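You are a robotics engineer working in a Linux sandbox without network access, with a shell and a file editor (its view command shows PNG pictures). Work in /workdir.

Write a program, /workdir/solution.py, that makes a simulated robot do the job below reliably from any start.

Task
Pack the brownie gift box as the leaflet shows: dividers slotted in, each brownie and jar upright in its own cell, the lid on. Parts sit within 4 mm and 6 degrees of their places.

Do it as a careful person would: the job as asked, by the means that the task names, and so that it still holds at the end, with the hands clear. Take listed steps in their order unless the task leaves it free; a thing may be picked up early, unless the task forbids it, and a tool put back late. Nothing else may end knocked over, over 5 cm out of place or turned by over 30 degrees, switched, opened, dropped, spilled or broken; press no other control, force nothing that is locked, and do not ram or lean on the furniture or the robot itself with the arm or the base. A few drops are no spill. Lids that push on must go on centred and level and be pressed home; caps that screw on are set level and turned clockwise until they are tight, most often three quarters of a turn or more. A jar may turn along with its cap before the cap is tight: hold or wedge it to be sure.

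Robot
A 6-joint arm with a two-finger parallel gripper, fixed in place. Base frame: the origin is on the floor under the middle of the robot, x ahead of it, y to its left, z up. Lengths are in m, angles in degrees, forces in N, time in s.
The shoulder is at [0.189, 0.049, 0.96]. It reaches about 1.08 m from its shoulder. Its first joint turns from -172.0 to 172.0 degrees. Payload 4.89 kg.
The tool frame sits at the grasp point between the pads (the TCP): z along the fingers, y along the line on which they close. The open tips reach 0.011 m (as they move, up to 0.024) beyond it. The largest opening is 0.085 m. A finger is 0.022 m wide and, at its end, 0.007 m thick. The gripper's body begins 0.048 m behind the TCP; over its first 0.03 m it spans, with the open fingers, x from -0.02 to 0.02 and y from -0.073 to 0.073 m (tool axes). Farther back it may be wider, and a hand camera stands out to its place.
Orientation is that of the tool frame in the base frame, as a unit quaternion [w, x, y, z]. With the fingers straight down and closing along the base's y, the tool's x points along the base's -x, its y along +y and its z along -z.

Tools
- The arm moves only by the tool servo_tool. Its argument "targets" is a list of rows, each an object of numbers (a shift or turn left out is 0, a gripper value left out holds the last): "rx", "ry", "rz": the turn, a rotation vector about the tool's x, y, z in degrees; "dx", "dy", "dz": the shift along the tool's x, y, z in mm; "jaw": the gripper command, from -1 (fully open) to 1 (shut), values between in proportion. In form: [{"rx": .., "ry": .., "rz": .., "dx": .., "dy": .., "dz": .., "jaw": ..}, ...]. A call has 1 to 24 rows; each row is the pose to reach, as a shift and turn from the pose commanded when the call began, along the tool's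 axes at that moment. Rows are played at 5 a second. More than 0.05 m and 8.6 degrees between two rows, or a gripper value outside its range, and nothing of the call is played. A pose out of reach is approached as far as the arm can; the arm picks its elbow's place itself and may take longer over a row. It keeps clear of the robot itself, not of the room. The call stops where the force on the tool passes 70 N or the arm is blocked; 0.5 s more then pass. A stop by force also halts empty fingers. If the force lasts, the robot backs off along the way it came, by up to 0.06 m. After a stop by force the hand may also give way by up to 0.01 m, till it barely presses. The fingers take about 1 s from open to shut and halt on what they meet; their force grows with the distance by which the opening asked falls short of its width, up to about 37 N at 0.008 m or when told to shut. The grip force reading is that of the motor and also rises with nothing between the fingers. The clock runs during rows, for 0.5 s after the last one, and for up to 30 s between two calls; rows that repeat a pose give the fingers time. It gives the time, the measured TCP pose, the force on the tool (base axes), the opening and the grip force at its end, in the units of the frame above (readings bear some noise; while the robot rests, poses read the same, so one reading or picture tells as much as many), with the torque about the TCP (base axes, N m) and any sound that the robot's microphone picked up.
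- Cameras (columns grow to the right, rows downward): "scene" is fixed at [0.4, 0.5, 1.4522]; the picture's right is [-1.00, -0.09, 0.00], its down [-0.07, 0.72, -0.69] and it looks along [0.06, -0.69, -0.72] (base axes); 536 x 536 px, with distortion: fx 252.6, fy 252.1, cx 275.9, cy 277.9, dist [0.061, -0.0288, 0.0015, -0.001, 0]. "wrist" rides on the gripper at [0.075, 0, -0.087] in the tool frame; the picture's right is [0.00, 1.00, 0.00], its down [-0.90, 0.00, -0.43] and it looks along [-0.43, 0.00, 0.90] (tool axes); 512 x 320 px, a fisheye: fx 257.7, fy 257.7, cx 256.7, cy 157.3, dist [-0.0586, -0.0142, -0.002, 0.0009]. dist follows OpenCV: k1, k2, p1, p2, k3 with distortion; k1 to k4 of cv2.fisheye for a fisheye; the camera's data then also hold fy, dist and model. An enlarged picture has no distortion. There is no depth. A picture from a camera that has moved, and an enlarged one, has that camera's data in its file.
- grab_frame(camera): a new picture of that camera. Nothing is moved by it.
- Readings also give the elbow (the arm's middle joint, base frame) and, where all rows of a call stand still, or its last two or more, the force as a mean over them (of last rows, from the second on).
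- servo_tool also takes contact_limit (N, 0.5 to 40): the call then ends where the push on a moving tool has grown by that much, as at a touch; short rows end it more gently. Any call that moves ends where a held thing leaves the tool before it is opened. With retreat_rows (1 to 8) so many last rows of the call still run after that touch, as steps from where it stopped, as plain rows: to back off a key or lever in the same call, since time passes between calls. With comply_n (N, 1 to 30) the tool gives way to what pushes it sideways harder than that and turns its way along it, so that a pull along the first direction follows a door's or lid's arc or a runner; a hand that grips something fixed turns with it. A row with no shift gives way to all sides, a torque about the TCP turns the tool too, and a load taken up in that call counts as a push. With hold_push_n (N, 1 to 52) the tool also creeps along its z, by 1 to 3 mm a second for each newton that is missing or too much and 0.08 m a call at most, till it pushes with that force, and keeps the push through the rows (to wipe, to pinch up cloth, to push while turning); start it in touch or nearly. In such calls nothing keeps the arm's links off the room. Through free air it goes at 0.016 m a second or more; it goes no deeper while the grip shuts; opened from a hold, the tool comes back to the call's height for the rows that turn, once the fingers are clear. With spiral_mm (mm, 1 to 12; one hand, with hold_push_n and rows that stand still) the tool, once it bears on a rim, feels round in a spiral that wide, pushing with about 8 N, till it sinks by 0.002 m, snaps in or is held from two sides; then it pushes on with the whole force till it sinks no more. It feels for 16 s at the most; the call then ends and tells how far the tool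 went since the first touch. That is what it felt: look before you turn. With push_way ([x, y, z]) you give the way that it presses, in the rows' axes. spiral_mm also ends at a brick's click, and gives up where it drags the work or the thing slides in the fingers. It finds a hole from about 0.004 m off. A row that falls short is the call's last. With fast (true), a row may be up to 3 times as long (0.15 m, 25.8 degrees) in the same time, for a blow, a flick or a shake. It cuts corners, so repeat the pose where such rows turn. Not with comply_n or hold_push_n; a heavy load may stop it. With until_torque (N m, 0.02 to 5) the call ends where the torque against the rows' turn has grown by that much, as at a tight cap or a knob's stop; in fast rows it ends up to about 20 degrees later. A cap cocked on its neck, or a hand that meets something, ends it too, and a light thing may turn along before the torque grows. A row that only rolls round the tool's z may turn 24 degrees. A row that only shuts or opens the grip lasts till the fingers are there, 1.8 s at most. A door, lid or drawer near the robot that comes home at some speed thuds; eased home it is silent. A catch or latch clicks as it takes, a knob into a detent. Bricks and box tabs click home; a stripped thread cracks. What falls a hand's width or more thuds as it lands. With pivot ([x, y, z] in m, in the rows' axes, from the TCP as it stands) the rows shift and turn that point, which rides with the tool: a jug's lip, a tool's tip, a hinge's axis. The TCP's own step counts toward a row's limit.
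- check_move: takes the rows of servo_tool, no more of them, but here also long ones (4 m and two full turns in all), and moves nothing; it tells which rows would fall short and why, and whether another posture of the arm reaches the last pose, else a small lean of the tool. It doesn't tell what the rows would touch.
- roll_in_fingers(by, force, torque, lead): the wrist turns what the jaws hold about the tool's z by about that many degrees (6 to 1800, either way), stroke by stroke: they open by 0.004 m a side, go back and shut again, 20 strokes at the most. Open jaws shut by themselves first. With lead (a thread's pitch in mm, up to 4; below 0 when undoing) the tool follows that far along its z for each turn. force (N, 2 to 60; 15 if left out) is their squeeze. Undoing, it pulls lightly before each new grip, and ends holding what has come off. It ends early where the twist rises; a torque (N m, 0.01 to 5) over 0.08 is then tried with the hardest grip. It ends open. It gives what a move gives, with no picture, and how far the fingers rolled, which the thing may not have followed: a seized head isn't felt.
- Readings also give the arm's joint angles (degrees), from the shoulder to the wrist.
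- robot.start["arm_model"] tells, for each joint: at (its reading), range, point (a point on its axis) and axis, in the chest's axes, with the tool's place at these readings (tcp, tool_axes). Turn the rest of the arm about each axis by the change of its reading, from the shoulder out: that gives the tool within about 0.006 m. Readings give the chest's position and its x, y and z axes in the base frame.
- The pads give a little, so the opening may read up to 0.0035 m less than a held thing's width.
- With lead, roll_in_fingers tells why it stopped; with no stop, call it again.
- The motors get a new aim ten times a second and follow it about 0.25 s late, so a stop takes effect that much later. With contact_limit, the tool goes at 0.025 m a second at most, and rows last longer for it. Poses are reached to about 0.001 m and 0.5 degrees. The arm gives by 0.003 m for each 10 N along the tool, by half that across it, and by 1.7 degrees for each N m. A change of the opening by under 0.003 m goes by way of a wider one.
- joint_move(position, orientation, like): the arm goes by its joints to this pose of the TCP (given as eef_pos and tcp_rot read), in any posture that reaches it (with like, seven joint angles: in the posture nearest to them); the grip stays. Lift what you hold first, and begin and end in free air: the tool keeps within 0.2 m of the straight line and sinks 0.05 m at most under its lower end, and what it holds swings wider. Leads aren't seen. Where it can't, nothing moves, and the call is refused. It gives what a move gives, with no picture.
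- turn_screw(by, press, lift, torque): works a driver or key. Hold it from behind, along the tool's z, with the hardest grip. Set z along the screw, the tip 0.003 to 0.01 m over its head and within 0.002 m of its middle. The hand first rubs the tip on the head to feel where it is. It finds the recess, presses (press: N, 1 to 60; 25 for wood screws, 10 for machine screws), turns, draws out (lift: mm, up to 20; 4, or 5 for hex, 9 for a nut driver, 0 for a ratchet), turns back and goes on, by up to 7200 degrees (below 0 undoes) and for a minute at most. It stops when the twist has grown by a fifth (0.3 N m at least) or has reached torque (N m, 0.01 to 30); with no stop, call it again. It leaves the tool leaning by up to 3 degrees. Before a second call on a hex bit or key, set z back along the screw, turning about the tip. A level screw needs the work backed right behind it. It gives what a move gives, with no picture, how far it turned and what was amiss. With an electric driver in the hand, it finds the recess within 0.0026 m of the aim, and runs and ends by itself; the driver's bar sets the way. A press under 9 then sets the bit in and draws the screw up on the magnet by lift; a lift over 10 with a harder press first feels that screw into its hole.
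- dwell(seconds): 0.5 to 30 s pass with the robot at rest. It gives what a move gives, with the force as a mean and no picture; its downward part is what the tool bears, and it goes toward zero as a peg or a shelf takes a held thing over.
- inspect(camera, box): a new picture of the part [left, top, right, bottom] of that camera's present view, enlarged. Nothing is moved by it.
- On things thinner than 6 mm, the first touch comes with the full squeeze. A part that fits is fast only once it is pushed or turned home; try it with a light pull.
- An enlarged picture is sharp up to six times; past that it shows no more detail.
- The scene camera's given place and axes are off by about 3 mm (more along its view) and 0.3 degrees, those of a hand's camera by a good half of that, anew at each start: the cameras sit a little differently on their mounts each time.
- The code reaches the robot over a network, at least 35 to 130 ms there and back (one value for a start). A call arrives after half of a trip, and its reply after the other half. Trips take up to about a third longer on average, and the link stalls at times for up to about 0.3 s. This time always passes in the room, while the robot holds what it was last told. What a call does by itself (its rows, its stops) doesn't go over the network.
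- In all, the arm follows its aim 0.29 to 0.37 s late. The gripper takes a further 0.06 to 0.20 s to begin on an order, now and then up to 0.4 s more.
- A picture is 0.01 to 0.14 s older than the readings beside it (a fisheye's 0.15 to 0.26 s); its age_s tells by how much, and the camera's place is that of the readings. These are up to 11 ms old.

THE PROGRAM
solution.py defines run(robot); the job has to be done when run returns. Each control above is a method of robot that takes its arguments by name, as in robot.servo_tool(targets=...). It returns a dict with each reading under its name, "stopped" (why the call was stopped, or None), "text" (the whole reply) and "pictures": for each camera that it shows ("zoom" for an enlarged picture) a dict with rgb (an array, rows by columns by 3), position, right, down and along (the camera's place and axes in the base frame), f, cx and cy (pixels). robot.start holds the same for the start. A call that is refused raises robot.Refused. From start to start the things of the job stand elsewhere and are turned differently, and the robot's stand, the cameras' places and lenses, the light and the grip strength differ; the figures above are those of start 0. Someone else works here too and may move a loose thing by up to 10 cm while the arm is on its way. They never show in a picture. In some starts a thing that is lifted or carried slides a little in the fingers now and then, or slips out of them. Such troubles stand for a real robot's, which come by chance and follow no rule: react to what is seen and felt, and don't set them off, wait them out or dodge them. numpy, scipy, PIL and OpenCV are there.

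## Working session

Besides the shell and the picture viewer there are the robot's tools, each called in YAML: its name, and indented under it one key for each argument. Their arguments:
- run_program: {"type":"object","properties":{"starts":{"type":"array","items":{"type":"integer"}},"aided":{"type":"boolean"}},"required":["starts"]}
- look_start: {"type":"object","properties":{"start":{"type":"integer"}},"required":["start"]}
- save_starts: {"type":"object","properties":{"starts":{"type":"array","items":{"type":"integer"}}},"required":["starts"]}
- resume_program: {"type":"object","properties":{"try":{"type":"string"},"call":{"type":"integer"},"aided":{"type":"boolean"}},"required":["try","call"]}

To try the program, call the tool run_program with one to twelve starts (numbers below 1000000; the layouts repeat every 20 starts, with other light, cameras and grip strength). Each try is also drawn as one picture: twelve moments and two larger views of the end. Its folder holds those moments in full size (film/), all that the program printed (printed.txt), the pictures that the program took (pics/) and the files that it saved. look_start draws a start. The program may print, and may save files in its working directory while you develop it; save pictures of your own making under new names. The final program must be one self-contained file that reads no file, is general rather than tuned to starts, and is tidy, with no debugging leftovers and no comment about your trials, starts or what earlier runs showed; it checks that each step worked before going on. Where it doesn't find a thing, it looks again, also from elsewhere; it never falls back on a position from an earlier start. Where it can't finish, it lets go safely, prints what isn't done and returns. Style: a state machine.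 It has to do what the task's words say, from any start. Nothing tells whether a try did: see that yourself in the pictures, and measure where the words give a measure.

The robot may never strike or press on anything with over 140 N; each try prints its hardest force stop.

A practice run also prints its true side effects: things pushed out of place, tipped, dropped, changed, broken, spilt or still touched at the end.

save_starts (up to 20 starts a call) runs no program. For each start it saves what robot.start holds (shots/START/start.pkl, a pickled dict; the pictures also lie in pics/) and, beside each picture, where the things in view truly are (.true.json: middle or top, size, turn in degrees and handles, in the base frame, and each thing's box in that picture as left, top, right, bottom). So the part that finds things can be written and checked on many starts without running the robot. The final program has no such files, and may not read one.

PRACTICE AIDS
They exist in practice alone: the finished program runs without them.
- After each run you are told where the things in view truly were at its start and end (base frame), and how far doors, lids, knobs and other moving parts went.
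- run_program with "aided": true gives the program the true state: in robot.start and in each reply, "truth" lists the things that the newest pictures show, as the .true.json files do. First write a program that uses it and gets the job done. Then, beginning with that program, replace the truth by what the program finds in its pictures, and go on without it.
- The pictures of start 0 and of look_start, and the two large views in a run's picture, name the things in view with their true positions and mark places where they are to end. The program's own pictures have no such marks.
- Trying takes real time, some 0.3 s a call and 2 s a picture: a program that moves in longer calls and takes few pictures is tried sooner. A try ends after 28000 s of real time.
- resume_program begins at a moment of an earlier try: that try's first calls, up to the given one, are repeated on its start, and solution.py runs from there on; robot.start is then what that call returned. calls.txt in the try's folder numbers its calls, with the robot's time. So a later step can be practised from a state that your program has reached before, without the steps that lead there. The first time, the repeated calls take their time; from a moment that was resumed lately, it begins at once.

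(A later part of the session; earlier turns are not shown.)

```bash
cd /workdir && cat src/80_job.py
```

```text
# ---------------------------------------------------------------- the job

MOST_SETBACKS, MOST_STATES = 12, 200  # for one step
RELEASE_GAP = 10 * MM
GIVE = 0.3 * MM  # by how much the arm gives for each newton along the tool
NAMES = {"long": "long divider", "short": "short divider", "toffee": "toffee brownie",
         "pistachio": "pistachio brownie", "raspberry": "raspberry brownie"}


class Packer(Bench):
    """The state machine. Each state does one thing, checks it and returns the next state.
    A state that fails raises Setback, which leads to the state in `fallback`."""

    def __init__(self, robot):
        super().__init__(robot)
        self.robot, self.steps = robot, packing_order()
        self.views = [View(robot.start["pictures"]["scene"]), self.arm.lens]
        self.fallback, self.setbacks, self.states, self.nudges = self.look_around, 0, 0, 0
        self.part = self.hold = self.seat_turn = self.last_seen = None
        self.pressed = False

    def run(self, state):
        while state:
            self.states += 1
            if self.setbacks >= MOST_SETBACKS or self.states > MOST_STATES:
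                state = self.give_up
            DBG.tag = state.__name__; DBG.log(state.__name__, self.steps[0].kind if self.steps else '', f'#{DBG.ncall}'); DBG.snap(self, state.__name__)  # DBG
            try:
                state = state()
            except (Setback, self.robot.Refused) as setback:
                DBG.log('SETBACK', self.arm.reply['time'], state.__name__, self.steps[0].kind if self.steps else '', setback, str(self.arm.reply.get('stopped'))[:30], np.round(apply(inv(self.table), self.arm.tool[:3, 3]) * 1000) if self.box is not None else '')  # DBG
                self.setbacks += 1
                state = self.fallback

    @property
    def step(self):
        """The part that is due, at its place in the box."""
        return self.steps[0].at(self.box @ self.steps[0].pose)

    def cell_walls(self):
        return box_walls(self.box) + [part.blocks[0].moved(self.box) for part in self.done if isinstance(part, Divider)]

    # ---- getting to know the table

    def find_box(self):
        chart = Chart(shift(z=TABLE_HEIGHT + RIM_HEIGHT), (-0.3, 1), (-0.9, 0.9), 4 * MM)
        if not any(self.confirm_box(guess) for _, guess in find_box(self.views, chart, np.arange(-90, 90, 3.0), 2)):
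            raise Setback("the box is not in view")
        self.views = [self.arm.look()]
        self.white = find_white(self.views[0], self.table)
        self.map_fixtures(self.views, doubt=0.06)
        self.fallback = self.measure_box
        return self.measure_box

    def look_around(self):
        """Takes new pictures from high up, in another direction each time."""
        yaw = (0, -35, 35, -70)[self.setbacks % 4]
        self.box, foot = None, self.arm.kinematics.foot
        self.go(shift(*foot[:2], TABLE_HEIGHT + 0.38) @ turn(z=yaw) @ shift(x=0.42) @ FINGERS_DOWN, FULL_OPENING)
        self.views = [View(self.robot.grab_frame(camera="scene")["pictures"]["scene"]), self.arm.look()]
        return self.find_box

    def measure_box(self):
        """Measures the box from four sides, together with the camera's place on its mount."""
        views = []
        for yaw, slant, bearing in ((0, 3, 15), (90, 18, 18), (-90, 18, 18), (0, 30, 18)):
            self.go(sighting(self.box[:3, 3], 0.22 + 0.01 * self.setbacks, heading(self.box) + yaw, slant, bearing))
            views.append(self.arm.look(self.rim_corners(6 * MM)))
        fit = fit_box(views, self.box)
        DBG.log('      CAL', round(fit.support('rim'), 2), round(fit.support('slot'), 2), DBG.P(fit.pose), DBG.P(fit.correction))  # DBG
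        DBG.save('box', (fit.pose, fit.correction))  # DBG
        if fit.support() < 0.75 - 0.03 * self.setbacks:
            raise Setback("the box could not be measured")
        self.arm.correction = fit.correction
        self.set_box(fit.pose)
        self.fallback = self.survey
        return self.survey

    def survey(self):
        views = [view for spot in SURVEY_SPOTS for view in self.glance(spot, 0.2, 0.38, 10 * self.setbacks)]
        self.map_fixtures(views + self.views, doubt=0.01)
        self.map_rack(views)
        self.map_lid(views)
        self.map_sweets(views)
        self.map_strays(views)
        self.map_bare_table(views)
        DBG.log('      MAP', len(self.room.parts), [part.kind[:4] for part in self.room.parts])  # DBG
        self.fallback, self.setbacks = self.recover, 0
        return self.locate

    # ---- one part after the other

    def candidates(self):
        """The mapped parts that could be the one that is due; a toppled sweet comes last."""
        step, parts = self.step, self.mapped(self.step.kind)
        if not isinstance(step, Sweet):
            return parts[:1 + any(isinstance(part, Fallen) for part in parts)]
        return parts or [part for part in self.room.parts if isinstance(part, Toppled) and part.round == step.round]

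    def locate(self):
        """Hovers over the part that is due and measures it and its neighbours afresh."""
        candidates = self.candidates()
        if not candidates:
            return self.search
        plans = [(*plan, part) for part in candidates if (plan := self.room.plan_grasp(part))]
        if not plans or isinstance(candidates[0], Fallen) and len(self.room.misses) > 2:
            self.part, self.last_seen = candidates[0], candidates[0].pose
            self.room.parts.remove(self.part)
            if isinstance(self.part, Fallen):
                return self.push_out
            raise Setback("there is no room for the fingers")
        _, hold, part = min(plans, key=lambda plan: (not isinstance(plan[2], Fallen), plan[0]))
        self.last_seen = part.pose
        if isinstance(part, Fallen):
            self.room.parts.remove(part)
            self.part = self.measure_fallen(part)
        else:
            self.go(part.approach(part.pose @ hold.tool(), HOVER), max(hold.opening, 30 * MM))
            view = self.arm.look(part.bounds(0.05 if isinstance(part, Sweet) else 0.015))
            self.part = self.remeasure(part, [view])
            self.map_sweets([view], sure=[self.part])
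        if self.part is None:
            raise Setback("the part is not where it was")
        return self.locate if apart(part.pose, self.part.pose) > 10 * MM else self.grasp

    def search(self):
        """Looks for the part that is due: where it was last seen, then all over the table."""
        step, looks = self.step, [(spot, 0.19, 0.34) for spot in SURVEY_SPOTS]
        if self.last_seen is not None:
            spot = (inv(self.table) @ self.last_seen)[:2, 3]
            looks = [(spot, 0.16, 0.3)] + sorted(looks, key=lambda look: np.linalg.norm(look[0] - spot))
        views, needed = [], sum(other.kind == step.kind for other in self.steps)
        for look in looks:
            new = self.glance(*look, yaw=(0, 0, 40, -40)[self.setbacks % 4])
            views += new
            if new and isinstance(step, Divider):
                self.map_rack(views)
            elif new and isinstance(step, Lid):
                self.map_lid(new)
            self.map_sweets(new)
            if len(self.mapped(step.kind)) >= needed:
                return self.locate
        if views and isinstance(step, Divider):
            self.map_fallen(views, step.kind)
        if views:
            self.map_strays(views)
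        if not self.candidates():
            raise Setback("the part is nowhere to be seen")
        return self.locate

    def grasp(self):
        plan = self.room.plan_grasp(self.part)
        if plan is None:
            raise Setback("there is no room for the fingers")
        self.hold = hold = plan[1]
        tool = self.part.pose @ hold.tool()
        if isinstance(self.part, Fallen):
            self.go(self.part.approach(tool, HOVER), hold.opening)
        self.go(self.part.approach(tool, 25 * MM), hold.opening, skip=[self.part])
        self.room.misses.append(tool)
        self.move(tool, contact_limit=6)
        if isinstance(self.part, Fallen):
            self.snug_up()
        self.arm.grip(self.part.squeeze(hold))
        if not self.holding():
            raise Setback("the fingers did not close on the part")
        self.room.parts.remove(self.part)
        self.hold, self.pressed = self.part.closed(hold), False
        self.part = self.part.at(tool @ inv(self.hold.tool()))
        x, _, z = (inv(self.arm.tool) @ tool)[:3, 3]
        self.load = self.part.at(shift(x, 0, z) @ inv(self.hold.tool()))
        self.racked = [slot for slot in self.racked if slot not in self.slots_of(self.part)]
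        self.move(shift(z=20 * MM) @ self.arm.aim, shift(z=HOVER) @ self.arm.aim, step=25 * MM, rest=0)
        self.room.misses.pop()
        return self.carry

    def snug_up(self):
        """Lowers the open fingers to whatever bears a flat divider, or raises its top as they close."""
        hold = self.hold
        if Fallen.flat(hold):
            deep = hold._replace(bite=(24 + 0.3 * abs(abs(hold.roll) - 90)) * MM)
            self.arm.move(self.part.pose @ deep.tool(), step=2 * MM, contact_limit=3)
        else:
            raised = hold._replace(bite=16 * MM, pivot=Divider.height)
            self.arm.move(self.part.pose @ raised.tool(), step=4 * MM, opening=0.0)

    def holding(self):
        return abs(self.arm.opening - self.hold.width) < min(3.5 * MM, self.hold.width / 2) \
            and self.arm.reply["finger_force"] > 4

    def seat_tool(self, yaw):
        """The tool's pose with the load in its place, turned by `yaw`."""
        return self.step.pose @ turn(z=yaw) @ inv(self.load.pose)

    def over_seat(self, yaw, height):
        """The tool's pose with the load over its place and its foot this high above the rim."""
        return shift(z=height - self.steps[0].pose[2, 3] + self.load.height) @ self.seat_tool(yaw)

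    def release_tool(self, yaw):
        """The tool's pose for letting go. The fingers do not fit into a cell and stop just above it."""
        tool = self.seat_tool(yaw)
        if not isinstance(self.step, Sweet):
            return tool
        hand = np.vstack([apply(inv(self.box) @ tool, hand_skin(self.hold.width + gap)) for gap in (0, RELEASE_GAP)])
        hand = hand[(np.abs(hand[:, :2]) < BOX_HALF + 5 * MM).all(1)]
        tops = np.where((np.abs(hand[:, :2]) < BOX_INNER - 2 * MM).all(1), Divider.height - BOX_DEPTH, 0)
        return shift(z=max((tops - hand[:, 2]).max() + 1.2 * MM, 0)) @ tool

    def carry(self):
        if isinstance(self.load, Toppled):
            return self.set_aside
        if isinstance(self.load, Fallen):
            return self.lay_on_wall if Fallen.flat(self.hold) else self.level
        now, skin = swing_twist(self.arm.aim @ FINGERS_DOWN)[1], hand_skin(self.hold.opening)

        def merit(yaw):
            tool = self.release_tool(yaw)
            gap = min(self.room.clearance(t, skin, ["box", "jig"]) for t in (tool, self.over_seat(yaw, 25 * MM)))
            swing = abs(wrap(swing_twist(tool @ FINGERS_DOWN)[1] - now))
            return 3 * min(gap, 15 * MM) - (tool @ self.load.pose)[2, 3] - swing / 90 * MM

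        self.seat_turn = max(self.step.turns, key=merit)
        inset = 25 * MM * isinstance(self.load, Divider)  # shows its end against the box's plain floor
        self.go(self.over_seat(self.seat_turn, 25 * MM) @ shift(-inset, inset / 2))
        return self.align

    def align(self):
        """Measures how the part sits between the fingers."""
        part = self.load.at(self.arm.tool @ self.load.pose)
        view = self.arm.look(part.bounds(12 * MM))
        fit = part.fit_held(view)
        DBG.log('      held', round(fit.support(), 2), round(fit.support('end'), 2), DBG.P(inv(part.pose) @ fit.pose))  # DBG
        if fit.support() < 0.72 or isinstance(part, Divider) and fit.support("end") < 0.5 or not self.holding():
            raise Setback("the part is not seen in the fingers")
        self.load = part.at(inv(view.tool) @ fit.pose)
        if isinstance(part, Divider):
            self.track_box(view, part.blocks)
        return self.set_aside if self.hold.roll else self.insert

    def insert(self):
        """Feels the part into its opening, then presses it home or lowers it as far as it goes."""
        yaw, press = self.seat_turn, self.step.press
        goal = self.release_tool(yaw)
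        self.move(self.over_seat(yaw, 22 * MM), step=15 * MM)
        entered = (self.arm.move(self.over_seat(yaw, 4 * MM), step=5 * MM, contact_limit=5)
                   and self.arm.move(self.over_seat(yaw, -6 * MM), step=2 * MM, contact_limit=5))
        if entered:
            self.arm.move(shift(z=-GIVE * 1.3 * press) @ goal, step=5 * MM, contact_limit=press or 5)
        short = self.arm.tool[2, 3] - goal[2, 3]
        DBG.log('      insert', entered, DBG.P(inv(self.step.pose @ turn(z=self.seat_turn)) @ self.arm.tool @ self.load.pose), round(short * 1000, 1), self.arm.force)  # DBG
        if not entered or short > self.step.slack or not self.holding():
            raise Setback("the part did not go in")
        self.pressed = abs(short) < 2.5 * MM
        return self.confirm if isinstance(self.load, Sweet) else self.release

    def confirm(self):
        """Makes sure that a sweet has not caught on an edge and swung round between the fingers."""
        part = self.load.at(self.arm.tool @ self.load.pose)
        view = self.arm.look(part.bounds(12 * MM))
        fit = Fit([view], part.outline, part.pose, (1.5, 1.5, 1.5, 2, 2, 2), (2, 1.2, 0.8), self.cell_walls())
        DBG.log('      confirm', round(fit.support(), 2), DBG.P(inv(part.pose) @ fit.pose))  # DBG
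        if fit.support() < 0.55:
            raise Setback("the part has turned in the fingers")
        return self.release

    def release(self):
        self.arm.grip(self.hold.width + RELEASE_GAP)
        self.load, self.last_seen = None, self.step.pose
        self.move(shift(z=40 * MM) @ self.arm.aim, rest=0)
        return self.check

    def check(self):
        """Looks into the box, from several sides if need be; the step is done if the part sits right."""
        now = swing_twist(self.arm.aim @ FINGERS_DOWN)[1]
        yaws = sorted(heading(self.box) + np.arange(-90, 181, 90), key=lambda yaw: abs(wrap(yaw - now)))
        if not any(self.see_seated(yaws[attempt:], slant) for attempt, slant in enumerate((0, 10, 20))):
            raise Setback("the part is not in its place")
        error = inv(self.step.pose) @ self.part.pose
        if isinstance(self.part, Sweet):
            if self.nudges < 4 and abs(heading(error)) > 3.5:
                return self.square
            if self.nudges < 6 and np.linalg.norm(error[:3, 3]) > 2.8 * MM:
                return self.centre
        elif not self.pressed or error[2, 3] > 3 * MM and self.nudges < 2:
            return self.tamp
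        if np.linalg.norm(error[:3, 3]) > 4 * MM or abs(heading(error)) > 6:
            raise Setback("the part sits askew")
        self.done.append(self.steps.pop(0))
        self.setbacks, self.states, self.nudges, self.last_seen, self.room.misses = 0, 0, 0, None, []
        return self.locate if self.steps else self.finish

    def see_seated(self, yaws, slant):
        """Measures the box and the part that is due in it; tells whether that part is there."""
        if isinstance(self.step, Sweet):
            view = self.look_at(self.step.bounds(8 * MM), 0.22, yaws, (slant, slant + 10))
            self.track_box(self.arm.look(self.rim_corners(8 * MM)))
            fit = self.step.fit_seated(view, self.cell_walls())
            seated = sweet_kind([view], fit.pose, self.step.round, self.white, ()) == self.step.kind
        else:
            view = self.look_at(self.rim_corners(8 * MM), 0.25, yaws, (slant + 14, 30))
            if isinstance(self.step, Divider):
                self.track_box(view)
            fit = self.step.fit_seated(view, ())
            seated = isinstance(self.step, Lid) or golden([view], self.step.at(fit.pose).top(), self.white) > 0.5
        step = self.step  # DBG
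        DBG.seat(f'{self.arm.reply["time"]:.0f}', step.kind[:4], f'{fit.support("top", "seam"):.1f}', *np.round((inv(step.pose) @ fit.pose)[:2, 3] * 1000, 1), round(heading(inv(step.pose) @ fit.pose)), '' if seated else 'UNNAMED')  # DBG
        self.part = self.step.at(fit.pose)
        return seated and fit.support("top", "seam") > 0.5

    def facing(self):
        """The number of quarter turns of the part that line it up with the hand, as a turn."""
        yaw = swing_twist(self.arm.aim @ FINGERS_DOWN)[1] - heading(self.step.pose)
        return turn(z=90 * round(yaw / 90))

    def point_at(self, spot):
        """Brings the shut fingers to just above a spot; returns the pose at which they touch it."""
        touch = spot @ shift(z=tip_reach(0)) @ FINGERS_DOWN
        self.nudges += 1
        self.go(shift(z=25 * MM) @ touch, 0.0)
        return touch

    def tamp(self):
        """Presses a divider or the lid home with the finger tips and checks its height by touch."""
        step = self.step
        touch = self.point_at(step.pose @ self.facing() @ shift(z=Lid.bow[2] * isinstance(step, Lid)))
        self.arm.move(shift(z=-GIVE * 1.3 * step.press) @ touch, step=5 * MM, contact_limit=step.press)
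        proud = self.arm.tool[2, 3] - touch[2, 3]
        DBG.say('TAMP', round(proud * 1000, 1), end='; ')  # DBG
        self.move(shift(z=40 * MM) @ self.arm.aim, step=20 * MM, rest=0)
        self.pressed = abs(proud) < 3 * MM
        if not self.pressed:
            self.room.parts.insert(0, step.at(shift(z=proud) @ step.pose))
            raise Setback("the part does not go home")
        return self.check

    def centre(self):
        """Draws a sweet to the middle of its cell."""
        return self.drag(np.eye(4), np.eye(4))

    def square(self):
        """Draws a turned brownie by its trailing side into a corner of its cell, whose walls square it."""
        side = np.sign(heading(inv(self.step.pose) @ self.part.pose))
        return self.drag(shift(-3 * MM, 11 * MM * side), shift(6 * MM, 4 * MM * side))

    def drag(self, spot, goal):
        """Moves a sweet to `goal` in its cell with a light touch of the shut fingers on a spot of its top."""
        now, wanted = self.part.pose @ self.facing(), self.step.pose @ self.facing() @ goal
        self.arm.move(shift(z=1.5 * MM) @ self.point_at(now @ spot), step=6 * MM, contact_limit=3)
        self.arm.follow([self.arm.aim] * 6, hold_push_n=4)
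        self.arm.move(wanted @ inv(now) @ self.arm.aim, step=MM, hold_push_n=4)
        self.move(shift(z=40 * MM) @ self.arm.aim, step=20 * MM, rest=0)
        return self.check

    # ---- setbacks and the end

    def recover(self):
        if self.load and self.holding():
            if isinstance(self.load, Sweet) and self.setbacks % 2 == 0:
                return self.set_aside
            return self.put_back if self.setbacks == 5 else self.lift_out
        dropped, self.load = self.load, None
        if self.arm.opening < FULL_OPENING - 5 * MM and self.hold:
            self.arm.grip(max(self.hold.opening, self.arm.opening))
        if dropped:
            self.last_seen = self.arm.tool
        self.rise()
        if dropped and apart(self.last_seen, self.step.pose) < 0.08:
            return self.check
        return self.locate if self.last_seen is None else self.search

    def rise(self):
        self.arm.move(shift(z=max(self.room.hub[2, 3] - 0.03 - self.arm.aim[2, 3], 0)) @ self.arm.aim, step=20 * MM)

    def lift_out(self):
        self.rise()
        return self.level if type(self.load) is Divider else self.carry

    def level(self):
        """Stands a divider on the box's near wall and takes a new grip, in case it has slid."""
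        wall = self.box @ shift(-(BOX_HALF[0] + BOX_INNER[0]) / 2, 0, Divider.height) @ turn(z=90)
        now = swing_twist(self.arm.aim @ FINGERS_DOWN)[1]
        self.hold = self.hold._replace(bite=18 * MM)
        upright = inv(self.hold.tool())
        tool = min((wall @ turn(z=yaw) @ inv(upright) for yaw in self.load.turns),
                   key=lambda tool: abs(wrap(swing_twist(tool @ FINGERS_DOWN)[1] - now)))
        self.go(shift(z=30 * MM) @ tool)
        self.arm.move(tool, step=4 * MM, contact_limit=4)
        self.arm.grip(self.hold.width + 3.5 * MM)
        self.move(tool, step=4 * MM, contact_limit=8)
        self.arm.grip(0)
        self.load = Divider(self.load.kind, shift(z=self.arm.tool[2, 3] - tool[2, 3]) @ upright)
        self.move(shift(z=25 * MM) @ self.arm.aim, step=15 * MM, rest=0)
        return self.carry

    def push_out(self):
        """Pushes a dropped divider that the fingers get no hold of into the open, by one of its ends."""
        part, blocks = self.part, self.room.blocks(skip=["table"])
        points, pushes = part.blocks[0].skin(0.01), []
        least = [min(block.distance(points).min(), 10 * MM) - 3 * MM for block in blocks]
        for end, depth, yaw in itertools.product((1, -1), (17, 7, 28), (90, -90, 0, 180)):
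            step = apply(turn(z=heading(part.pose)), (-end * 10 * MM, 0, 0))
            spot = apply(part.pose, (end * part.half[0], 0, -depth * MM)) - 1.7 * step
            tool = shift(*spot + (tip_reach(0) - 4 * MM) * UP) @ turn(z=heading(part.pose) + yaw) @ FINGERS_DOWN
            free = [self.room.clearance(shift(*way) @ tool, hand_skin(0), ["table"]) > MM
                    and np.greater([block.distance(points + way).min() for block in blocks], least).all()
                    and apply(inv(self.table), points.mean(0) + way)[0] > TABLE_SPAN[0][0] + 0.04
                    for way in np.outer(range(11), step)]
            pushes.append((sum(itertools.takewhile(bool, free)) - 1, tool, step))
        count, tool, step = max(pushes, key=lambda push: push[0] * self.room.reachable(push[1]))
        DBG.log('      push', count, step, [push[0] for push in pushes])  # DBG
        if count < 4:
            raise Setback("there is no room for the fingers")
        self.go(shift(z=HOVER) @ tool, 0.0)
        if not self.arm.move(tool, step=5 * MM, contact_limit=3):
            self.arm.move(shift(z=MM) @ self.arm.aim)
        self.arm.move(shift(*count * step) @ self.arm.aim, step=5 * MM, contact_limit=6)
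        pushed = (self.arm.tool - tool)[:3, 3] * (1, 1, 0) - 0.8 * step
        self.rise()
        self.room.misses, self.setbacks = [], self.setbacks + 1
        self.measure_fallen(part.at(shift(*pushed) @ part.pose))
        return self.locate

    def lay_on_wall(self):
        """Lays a flat divider on a wall of the box with its top edge standing out, for a finger to get under."""
        face = UP * np.sign((self.arm.tool @ self.load.pose)[2, 1])
        for slide, (out, along) in itertools.product((0, 15 * MM, -15 * MM), SIDES[::-1]):
            edge = out * (*BOX_HALF + 13 * MM, 0) + along * slide + UP * self.load.half[1]
            part = self.load.at(self.box @ pose(np.column_stack([np.cross(face, out), face, out]), edge))
            tool, plan = part.pose @ inv(self.load.pose), self.room.plan_grasp(part)
            if plan and not Fallen.flat(plan[1]) and self.room.reachable(shift(z=HOVER) @ tool, tool) \
                    and self.room.clearance(tool, self.skin(self.hold.opening), ["box"]) > 5 * MM:
                self.part = part
                return self.put_back
        raise Setback("there is no room to turn the divider up")

    def set_aside(self):
        """Sets a sweet down in the open, as near to upright as the hold allows, to be taken anew."""
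        tip = 90 * np.sign(self.hold.tilt) * np.ceil((abs(self.hold.tilt) - 55) / 90)
        attitudes = [turn(z=heading(self.table) + yaw) @ turn(y=tip) @ turn(z=-self.hold.yaw)
                     for yaw in (90, -90, 45, -45, 135, -135, 0, 180)]
        tools = [self.load.resting(spot, attitude) @ inv(self.load.pose)
                 for spot in self.free_spots()[:40:4] for attitude in attitudes]
        tool = self.room.roomiest(tools, hand_skin(self.hold.opening), ["table"])
        self.part = (Toppled if tip else Sweet)(self.load.kind, tool @ self.load.pose)
        return self.put_back

    def put_back(self):
        """Sets the part down at its place on the table."""
        tool = self.part.pose @ inv(self.load.pose)
        self.rise()
        self.go(shift(z=HOVER) @ tool)
        self.arm.move(shift(z=-3 * MM) @ tool, step=5 * MM, contact_limit=3)
        if self.arm.tool[2, 3] > tool[2, 3] + 14 * MM and self.setbacks < MOST_SETBACKS:
            self.bare = self.bare[np.linalg.norm(self.bare - self.part.pose[:3, 3], axis=1) > 0.08]
            raise Setback("something is in the way")
        self.arm.grip(self.hold.opening)
        self.load, self.last_seen = None, self.part.pose
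        self.rise()
        self.room.parts.insert(0, self.part)
        return self.locate

    def give_up(self):
        try:
            if self.load and self.holding():
                self.put_back()
            self.load = None
            self.arm.grip(max(self.arm.opening, self.hold.opening if self.hold else 0))
            self.rise()
        except (Setback, self.robot.Refused):
            print("The hand could not be brought clear.")
        print("Not done:", ", ".join(NAMES.get(step.kind, step.kind) for step in self.steps))

    def finish(self):
        print("The box is packed and its lid is on.")


def run(robot):
    DBG.save('start', robot.start); robot = DBG.Count(robot)  # DBG
    packer = Packer(robot)
    packer.run(packer.find_box)
```

```bash
cd /workdir && cat src/00_head.txt src/10_geom.py src/20_arm.py src/50_motion.py src/55_room.py
```

```text
"""Packs the brownie gift box: dividers, jars, brownies and lid, in the leaflet's order.

The hand camera finds and measures everything by fitting the things' edges to its pictures.
`Packer`, at the end of the file, is the state machine that does the job.
"""

import collections
import copy
import functools
import itertools

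import cv2
import numpy as np
from scipy.ndimage import median_filter
from scipy.spatial.transform import Rotation

MM = 0.001
UP = np.array([0.0, 0, 1])
SIDES = [(side * np.eye(3)[axis], np.eye(3)[1 - axis]) for axis in (0, 1) for side in (1, -1)]


# ---------------------------------------------------------------- geometry
# A pose is a 4 x 4 matrix. Lengths are in metres and angles in degrees.

def pose(rot=np.eye(3), at=(0, 0, 0)):
    out = np.eye(4)
    out[:3, :3], out[:3, 3] = rot, at
    return out


def shift(x=0.0, y=0.0, z=0.0):
    return pose(at=(x, y, z))


def turn(x=0.0, y=0.0, z=0.0):
    return pose(Rotation.from_rotvec([x, y, z], degrees=True).as_matrix())


def inv(frame):
    return pose(frame[:3, :3].T, -frame[:3, :3].T @ frame[:3, 3])


def apply(frame, points):
    return np.asarray(points, float) @ frame[:3, :3].T + frame[:3, 3]


def about(point, motion):
    """The motion with its turn taken about this point."""
    return shift(*point) @ motion @ shift(*-np.asarray(point))


def rotvec(frame):
    return Rotation.from_matrix(frame[:3, :3]).as_rotvec(degrees=True)


def unit(vectors):
    return vectors / (np.linalg.norm(vectors, axis=-1, keepdims=True) + 1e-12)


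def wrap(angle, period=360.0):
    return (angle + period / 2) % period - period / 2


def heading(frame):
    return np.degrees(np.arctan2(frame[1, 0], frame[0, 0]))


def lean(frame):
    """Angle between a frame's z axis and the vertical."""
    return np.degrees(np.arccos(np.clip(frame[2, 2], -1, 1)))


def apart(a, b):
    return np.linalg.norm(a[:3, 3] - b[:3, 3])


def travel(a, b):
    """About how far the hand moves between two poses."""
    cosine = np.clip(((a[:3, :3] * b[:3, :3]).sum() - 1) / 2, -1, 1)
    return apart(a, b) + 0.1 * np.arccos(cosine)


def corners(half):
    return np.array(list(itertools.product((-1, 1), repeat=3))) * half


def swing_twist(frame):
    """Splits a frame's rotation into turn(z=twist) @ turn(*swing), with a swing about a level axis."""
    swing = unit(np.cross(frame[2, :3], UP)) * lean(frame)
    return swing, heading(frame @ turn(*-swing))


class Block:
    """An oriented box, used for obstacles and for things that hide others."""

    def __init__(self, frame, half):
        self.frame, self.half = frame, np.asarray(half, float)

    @classmethod
    def between(cls, low, high, frame=np.eye(4)):
        low, high = np.asarray(low, float), np.asarray(high, float)
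        return cls(frame @ shift(*(low + high) / 2), np.abs(high - low) / 2)

    def moved(self, frame):
        return Block(frame @ self.frame, self.half)

    def distance(self, points):
        over = np.abs(apply(inv(self.frame), points)) - self.half
        return np.linalg.norm(np.maximum(over, 0), axis=-1) + np.minimum(over.max(-1), 0)

    def hides(self, eye, points, margin=0.0):
        back = inv(self.frame)
        origin = apply(back, eye)
        way = apply(back, points) - origin
        way = np.where(np.abs(way) < 1e-9, 1e-9, way)
        a, b = (-self.half - margin - origin) / way, (self.half + margin - origin) / way
        near, far = np.minimum(a, b).max(-1), np.maximum(a, b).min(-1)
        return (near < far) & (near < 1) & (far > 0)

    def skin(self, step):
        """Points spread over the surface."""
        axes = [np.linspace(-h, h, max(2, int(np.ceil(2 * h / step)) + 1)) for h in self.half]
        grid = np.stack(np.meshgrid(*axes), -1).reshape(-1, 3)
        return apply(self.frame, grid[(np.abs(grid) > self.half - 1e-9).any(1)])


# ---------------------------------------------------------------- hand and arm

FULL_OPENING = 85 * MM
FINGERS_DOWN = turn(y=180)
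CAMERA_MOUNT = pose(Rotation.from_euler("ZXZ", [-90, 25.5, 180], degrees=True).as_matrix(),
                    (0.075, 0, -0.087))


def tip_reach(opening):
    """How far the finger tips stand beyond the TCP; they swing on a parallel linkage."""
    link = 57.5 * MM
    return np.sqrt(link ** 2 - (opening / 2 - 5.7 * MM) ** 2) - 33 * MM


def hand_blocks(opening):
    """The gripper at this opening as boxes in the tool frame; the two pads come first."""
    w, tip = opening / 2 / MM, tip_reach(opening) / MM
    finger = [((-11, w, tip - 38), (11, w + 7.5, tip)),
              ((-8, w + 7, tip - 38), (8, w + 14, tip - 17)),
              ((-14, w + 1, tip - 58), (14, w + 22, tip - 34)),
              ((-14, w + 12, -62), (14, w + 33, tip - 43)),
              ((-20, 6, -92), (20, w + 16, tip - 40)),
              ((-14, 24, -96), (14, 69, -58))]
    parts = [(np.multiply(low, (1, side, 1)), np.multiply(high, (1, side, 1)))
             for low, high in finger for side in (1, -1)]
    parts.append(((-32, -43, -142), (32, 43, -64)))
    return [Block.between(np.multiply(low, MM), np.multiply(high, MM)) for low, high in parts]


@functools.cache
def hand_skin(opening):
    """Points on everything that rides on the flange, in the tool frame."""
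    extras = [Block.between((-0.017, -0.017, -0.036), (0.017, 0.017, 0), CAMERA_MOUNT),
              Block.between((0.03, -0.008, -0.135), (0.085, 0.008, -0.105)),
              Block.between((-0.062, -0.024, -0.155), (-0.03, 0.024, -0.078))]
    blocks = hand_blocks(opening)
    return np.vstack([b.skin(0.008) for b in blocks[:2]] + [b.skin(0.018) for b in blocks[2:] + extras])


class Kinematics:
    """Closed-form model of the arm in its elbow-up, wrist-down posture."""

    def __init__(self, start):
        model = start["arm_model"]
        point, axis = np.array(model["point"]), np.array(model["axis"])
        self.foot = np.array(start["chest position"]) + point[0]
        across = axis[1]

        def span(a, b):
            return np.linalg.norm(np.cross(point[b] - point[a], across))

        self.upper, self.fore = span(1, 3), span(3, 4)
        self.sideways = (point[5] - point[0]) @ across
        self.outward = abs((point[6] - point[5]) @ axis[5])
        self.to_tcp = (np.array(model["tcp"]) - point[5]) @ axis[6]
        self.range = np.array(model["range"])

    def solve(self, tool):
        """Returns the joint angles and the arm as spheres, or None out of reach."""
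        along = tool[:3, 2]
        wrist = tool[:3, 3] - along * self.to_tcp - self.foot
        radius = np.hypot(*wrist[:2])
        if radius < self.sideways + 0.03:
            return None
        pan = np.arctan2(wrist[1], wrist[0]) - np.arcsin(self.sideways / radius)
        out = np.array([np.cos(pan), np.sin(pan), 0])
        across = np.cross(UP, out)
        neck = unit(np.cross(along, across))
        knuckle = wrist - neck * self.outward
        r, h = knuckle @ out, knuckle[2]
        reach = np.hypot(r, h)
        bend = (reach ** 2 - self.upper ** 2 - self.fore ** 2) / (2 * self.upper * self.fore)
        if abs(bend) > 1:
            return None
        bend = np.arccos(bend)
        lift = np.arctan2(r, h) - np.arctan2(self.fore * np.sin(bend),
                                             self.upper + self.fore * np.cos(bend))
        elbow = self.upper * (out * np.sin(lift) + UP * np.cos(lift))
        pitch = lift + bend - np.arctan2(-neck[2], neck @ out)
        swing = np.arccos(along @ across)
        roll = np.arctan2(-tool[:3, 1] @ -neck, -tool[:3, 0] @ neck)
        angles = np.degrees([pan, lift, 0, bend, pitch, swing, roll])
        inner = knuckle - across * self.sideways
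        links = [(across * 0.138, elbow + across * 0.138, 0.062),
                 (elbow + across * 0.15, elbow, 0.068),
                 (elbow, inner, 0.048),
                 (inner - across * 0.016, knuckle, 0.05),
                 (knuckle - neck * 0.018, wrist, 0.05),
                 (wrist - along * 0.018, wrist + along * 0.09, 0.048)]
        steps = np.linspace(0, 1, 7)[:, None]
        centres = np.vstack([a + steps * (b - a) for a, b, _ in links]) + self.foot
        return angles, centres, np.repeat([radius for _, _, radius in links], len(steps))

    def slack(self, angles):
        """Degrees left to the nearest joint limit."""
        room = np.minimum(angles - self.range[:, 0], self.range[:, 1] - angles)
        return room[self.range[:, 1] > self.range[:, 0]].min()


# ---------------------------------------------------------------- motion

MOST_ROWS = 24


class Arm:
    """Moves the tool to poses in the base frame and takes the hand camera's pictures."""

    def __init__(self, robot):
        self.robot, self.reply = robot, robot.start
        self.kinematics = Kinematics(robot.start)
        self.correction = np.eye(4)
        self.lens = View(robot.start["pictures"]["wrist"], opening=robot.start["grip_width"])
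        self.offsets = [self.lens.tool[:3, 3] - robot.start["eef_pos"]]
        self.aim, self.landings = self.tool, 1
        self.jaw = self.opening

    @property
    def tool(self):
        """The measured pose, in the same terms as the hand camera's pose."""
        w, x, y, z = self.reply["tcp_rot"]
        return pose(Rotation.from_quat([x, y, z, w]).as_matrix(),
                    self.reply["eef_pos"] + np.mean(self.offsets, 0))

    @property
    def opening(self):
        return self.reply["grip_width"]

    @property
    def force(self):
        return np.array(self.reply["contact_force"])

    def line(self, start, goal, step=45 * MM):
        """Poses from start to goal that turn the way the wrist's roll joint allows."""
        (swing_a, yaw_a), (swing_b, yaw_b) = (swing_twist(t @ FINGERS_DOWN) for t in (start, goal))
        change = wrap(yaw_b - yaw_a)
        a, b = self.kinematics.solve(start), self.kinematics.solve(goal)
        if a is not None and b is not None:
            by_joints = (b[0][0] - b[0][6]) - (a[0][0] - a[0][6])
            change += 360 * np.round((by_joints - change) / 360)
        angle = np.hypot(change, np.linalg.norm(swing_b - swing_a))
        rows = max(apart(start, goal) / step, angle / 7.5)
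        shares = np.linspace(0, 1, max(int(np.ceil(rows)), 1) + 1)[1:]
        if rows > 1:
            shares = np.concatenate([[0.3 * shares[0]], shares[:-1], [1 - 0.3 * shares[0], 1]])
        return [shift(*start[:3, 3] + s * (goal[:3, 3] - start[:3, 3]))
                @ turn(z=yaw_a + s * change) @ turn(*swing_a + s * (swing_b - swing_a)) @ FINGERS_DOWN
                for s in shares]

    def path(self, goals, step=45 * MM):
        poses = [self.aim]
        for goal in goals:
            poses += self.line(poses[-1], goal, step)
        return poses[1:]

    def rows(self, poses):
        """The rows for these poses; their turns run on past half a turn."""
        rows, angles, jaw = [], np.zeros(3), np.clip(1 - 2 * self.jaw / FULL_OPENING, -1, 1)
        for step in inv(self.aim) @ np.array(poses):
            short = rotvec(step)
            angles = min(short, short - 360 * unit(short), key=lambda new: np.linalg.norm(new - angles))
            rows.append(dict(zip(("dx", "dy", "dz", "rx", "ry", "rz", "jaw"),
                                 map(float, [*step[:3, 3] / MM, *angles, jaw]))))
        return rows

    def reaches(self, *goals):
        """Asks the robot whether it gets through these poses without meeting itself or a limit."""
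        poses = self.path(goals)
        stride = len(poses) // MOST_ROWS + 1
        answer = self.robot.check_move(targets=self.rows(poses[::-stride][::-1]))  # DBG
        if "would fall short" in answer: DBG.log('      NOREACH', DBG.P(goals[-1]), answer["text"][:120])  # DBG
        return "would fall short" not in answer  # DBG
        return "would fall short" not in self.robot.check_move(targets=self.rows(poses[::-stride][::-1]))

    def follow(self, poses, opening=None, **options):
        """Plays the poses as rows; tells whether it got to the end without a stop."""
        if opening is not None:
            self.jaw = opening
        for first in range(0, len(poses), MOST_ROWS):
            batch = poses[first:first + MOST_ROWS]
            self.reply = self.robot.servo_tool(targets=self.rows(batch), **options)
            DBG.call(self, batch, options)  # DBG
            if self.reply["stopped"] or any(key.startswith("out of reach") for key in self.reply):
                self.aim, self.landings = self.tool, 1
                return False
            self.note_landing(batch[-1], at_rest=len(batch) > 1 and np.allclose(batch[-1], batch[-2]))
            if "hold_push_n" in options:
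                self.aim, self.landings = self.tool, 1
        return True

    def note_landing(self, target, at_rest):
        """Each landing scatters a little; their mean tells where the arm really aims."""
        way = apart(self.aim, target)
        self.aim = target.copy()
        if way > 0.1:
            self.landings = min(self.landings, 1)
        if at_rest and way > 0.5 * MM and np.linalg.norm(self.force) < 2.5:
            self.landings += 1
            self.aim[:3, 3] += (self.tool[:3, 3] - target[:3, 3]) / self.landings

    def move(self, *goals, step=45 * MM, rest=2, **options):
        poses = self.path(goals, step)
        return self.follow(poses + [poses[-1]] * rest, **options)

    def grip(self, opening):
        return self.follow([self.aim] * 3, opening=opening)

    def look(self, points=None):
        """A hand camera picture: the whole view, or enlarged to hold these points."""
        if points is None:
            picture = self.robot.grab_frame(camera="wrist")["pictures"]["wrist"]
        else:
            local = apply(inv(self.tool @ CAMERA_MOUNT @ self.correction), points)
            flat = np.clip(local[:, :2] / np.maximum(local[:, 2:], 0.01), [-1.1, -0.7], [1.1, 0.7])
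            low, high = flat.min(0) - 0.02, flat.max(0) + 0.02
            middle, half = (low + high) / 2, np.clip((high - low).max() / 2, 0.11, 0.9)
            rim = middle + half * np.array([[-1, -1], [-1, 1], [1, -1], [1, 1]])
            rim /= np.maximum(np.linalg.norm(rim, axis=1, keepdims=True) / 1.8, 1)
            pixels = self.lens.project_local(np.column_stack([rim, np.ones(4)]))
            box = [pixels[:2, 0].max(), pixels[::2, 1].max(), pixels[2:, 0].min(), pixels[1::2, 1].min()]
            box = np.clip(box, 0, np.tile(self.lens.size, 2))
            picture = self.robot.inspect(camera="wrist", box=box.tolist())["pictures"]["zoom"]
        view = View(picture, self.correction, self.opening)
        DBG.view(self, view, picture)  # DBG
        self.offsets.append(view.tool[:3, 3] - self.reply["eef_pos"])
        return view


HOVER = 70 * MM


def sighting(target, distance, yaw, slant, bearing):
    """The tool pose from which the camera sees `target` at `slant` from the vertical, along the
    heading `yaw`, and at `bearing` from the fingers' direction."""
    ray = np.array([-np.sin(np.radians(bearing)), 0, np.cos(np.radians(bearing))])
    return (shift(*target) @ turn(z=yaw) @ FINGERS_DOWN @ turn(y=bearing - slant)
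            @ shift(*-(CAMERA_MOUNT[:3, 3] + distance * ray)))


class Room:
    """What the hand and the arm must keep clear of: fixtures, as blocks by name, and loose parts."""

    AMPLE, ENOUGH = 30 * MM, 20 * MM

    def __init__(self, arm):
        self.arm, self.fixtures, self.parts = arm, {}, []
        self.misses = []  # tool poses at which the fingers got no hold
        self.hub = shift(*arm.tool[:3, 3])

    def blocks(self, skip=()):
        things = [*self.fixtures.items(), *((part, part.blocks) for part in self.parts)]
        return [block for thing, own in things if thing not in skip for block in own]

    def gaps(self, tool, skin, blocks, slack):
        """The gap to each block at this pose, up to AMPLE; -1 if a joint has less than `slack` left."""
        solved = self.arm.kinematics.solve(tool)
        if solved is None or self.arm.kinematics.slack(solved[0]) < slack:
            return np.full(len(blocks) + 1, -1.0)
        _, centres, radii = solved
        points = apply(tool, skin)
        middle = points.mean(0)
        spheres = np.vstack([middle, centres])
        radii = np.append(np.linalg.norm(points - middle, axis=1).max(), radii)
        gaps = [self.AMPLE]
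        for block in blocks:
            rough = block.distance(spheres) - radii
            if rough[0] < self.AMPLE:
                rough[0] = block.distance(points).min()
            gaps.append(min(rough.min(), self.AMPLE))
        return np.array(gaps)

    def clearance(self, tool, skin, skip=()):
        return self.gaps(tool, skin, self.blocks(skip), 12).min()

    def exits(self, tool):
        """Ways from a pose into the open: up, back toward the robot, or to the hub above the box."""
        x, y, z = (inv(self.hub) @ tool)[:3, 3]
        upright = turn(z=swing_twist(tool @ FINGERS_DOWN)[1]) @ FINGERS_DOWN
        ways = [[tool]]
        for height in (0, 0.1):
            up, back = (pose(tool[:3, :3], apply(self.hub, (depth, y, max(z, height)))) for depth in (x, min(x, 0)))
            hub = shift(*apply(self.hub, (0, 0, height))) @ upright
            level = pose(tool[:3, :3], apply(self.hub, (min(x, 0), y, z)))
            ways += [[tool, up], [tool, back], [tool, up, back], [tool, hub], [tool, up, hub], [tool, level]]
        return ways

    def route(self, start, goal, skin, skip=()):
        """The shortest route that keeps well clear, or else the clearest, as (gap, waypoints).
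        A block that is near at either end may stay as near for a little of the way."""
        blocks, legs = self.blocks(skip), {}
        ends = [(tool, self.gaps(tool, skin, blocks, -9).clip(-0.03)) for tool in (start, goal)]

        def leg_gap(a, b, least):
            gap = self.ENOUGH
            for tool in self.arm.line(a, b, 20 * MM):
                gaps = self.gaps(tool, skin, blocks, 3)
                excused = np.minimum(*(near - 2 * MM + 0.15 * travel(tool, end) for end, near in ends))
                gap = gaps[gaps < excused].min(initial=gap)
                if gap <= least:
                    break
            return gap

        routes = [out + home[::-1] for out in self.exits(start) for home in self.exits(goal)]
        best = (3 * MM, None)
        for route in sorted(routes, key=lambda route: sum(travel(a, b) + 0.01 for a, b in zip(route, route[1:]))):
            gap = self.ENOUGH
            for a, b in zip(route, route[1:]):
                key = a.tobytes() + b.tobytes()
                if gap > best[0] and key not in legs:
                    legs[key] = leg_gap(a, b, best[0])
                gap = min(gap, legs.get(key, gap))
            if gap > best[0] and self.arm.reaches(*route[1:]):
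                best = (gap, route[1:])
            if best[0] >= self.ENOUGH:
                break
        return best

    def reachable(self, *tools):
        upright = turn(z=swing_twist(tools[0] @ FINGERS_DOWN)[1]) @ FINGERS_DOWN
        return self.arm.reaches(shift(*self.hub[:3, 3]) @ upright, *tools)

    def roomiest(self, tools, skin, skip=()):
        """The first of these poses that has room to spare, or else the one with the most."""
        best_gap, best = 0, tools[0]
        for tool in tools:
            gap = self.clearance(tool, skin, skip)
            if gap > best_gap and self.reachable(tool):
                best_gap, best = gap, tool
            if best_gap >= self.ENOUGH:
                break
        return best

    def plan_grasp(self, part):
        """The most upright hold on a part that leaves room, as (cost, hold); None if there is none."""
        now = swing_twist(self.arm.aim @ FINGERS_DOWN)[1] - heading(part.pose)
        best_gap, best, reachable = 0, None, {}
        for cost, hold in sorted((hold.cost + abs(wrap(hold.yaw - now)) / 200, hold) for hold in part.holds()):
            tool, skin, way = part.pose @ hold.tool(), hand_skin(hold.opening), (hold.yaw, hold.tilt, hold.roll)
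            gap = self.clearance(tool, skin, [part]) if reachable.get(way, lean(tool) > 122) else 0
            if any(travel(tool, miss) < 15 * MM for miss in self.misses):
                gap = min(gap, 0.1 * MM)
            if gap > best_gap and all(block.distance(apply(tool, skin)).min() > MM for block in part.blocks):
                gap = min(gap, self.clearance(part.approach(tool, HOVER), skin, [part]))
                if gap > best_gap:
                    reachable[way] = self.reachable(part.approach(tool, HOVER), tool)
                    best_gap, best = (gap + 0.2 * MM, (cost, hold)) if reachable[way] else (best_gap, best)
            if best and best_gap > 6 * MM - cost * 0.3 * MM:
                break
        DBG.log('      plan', part.kind, round(best_gap * 1000, 1), best and tuple(round(float(v), 3) for v in best[1]))  # DBG
        return best
```

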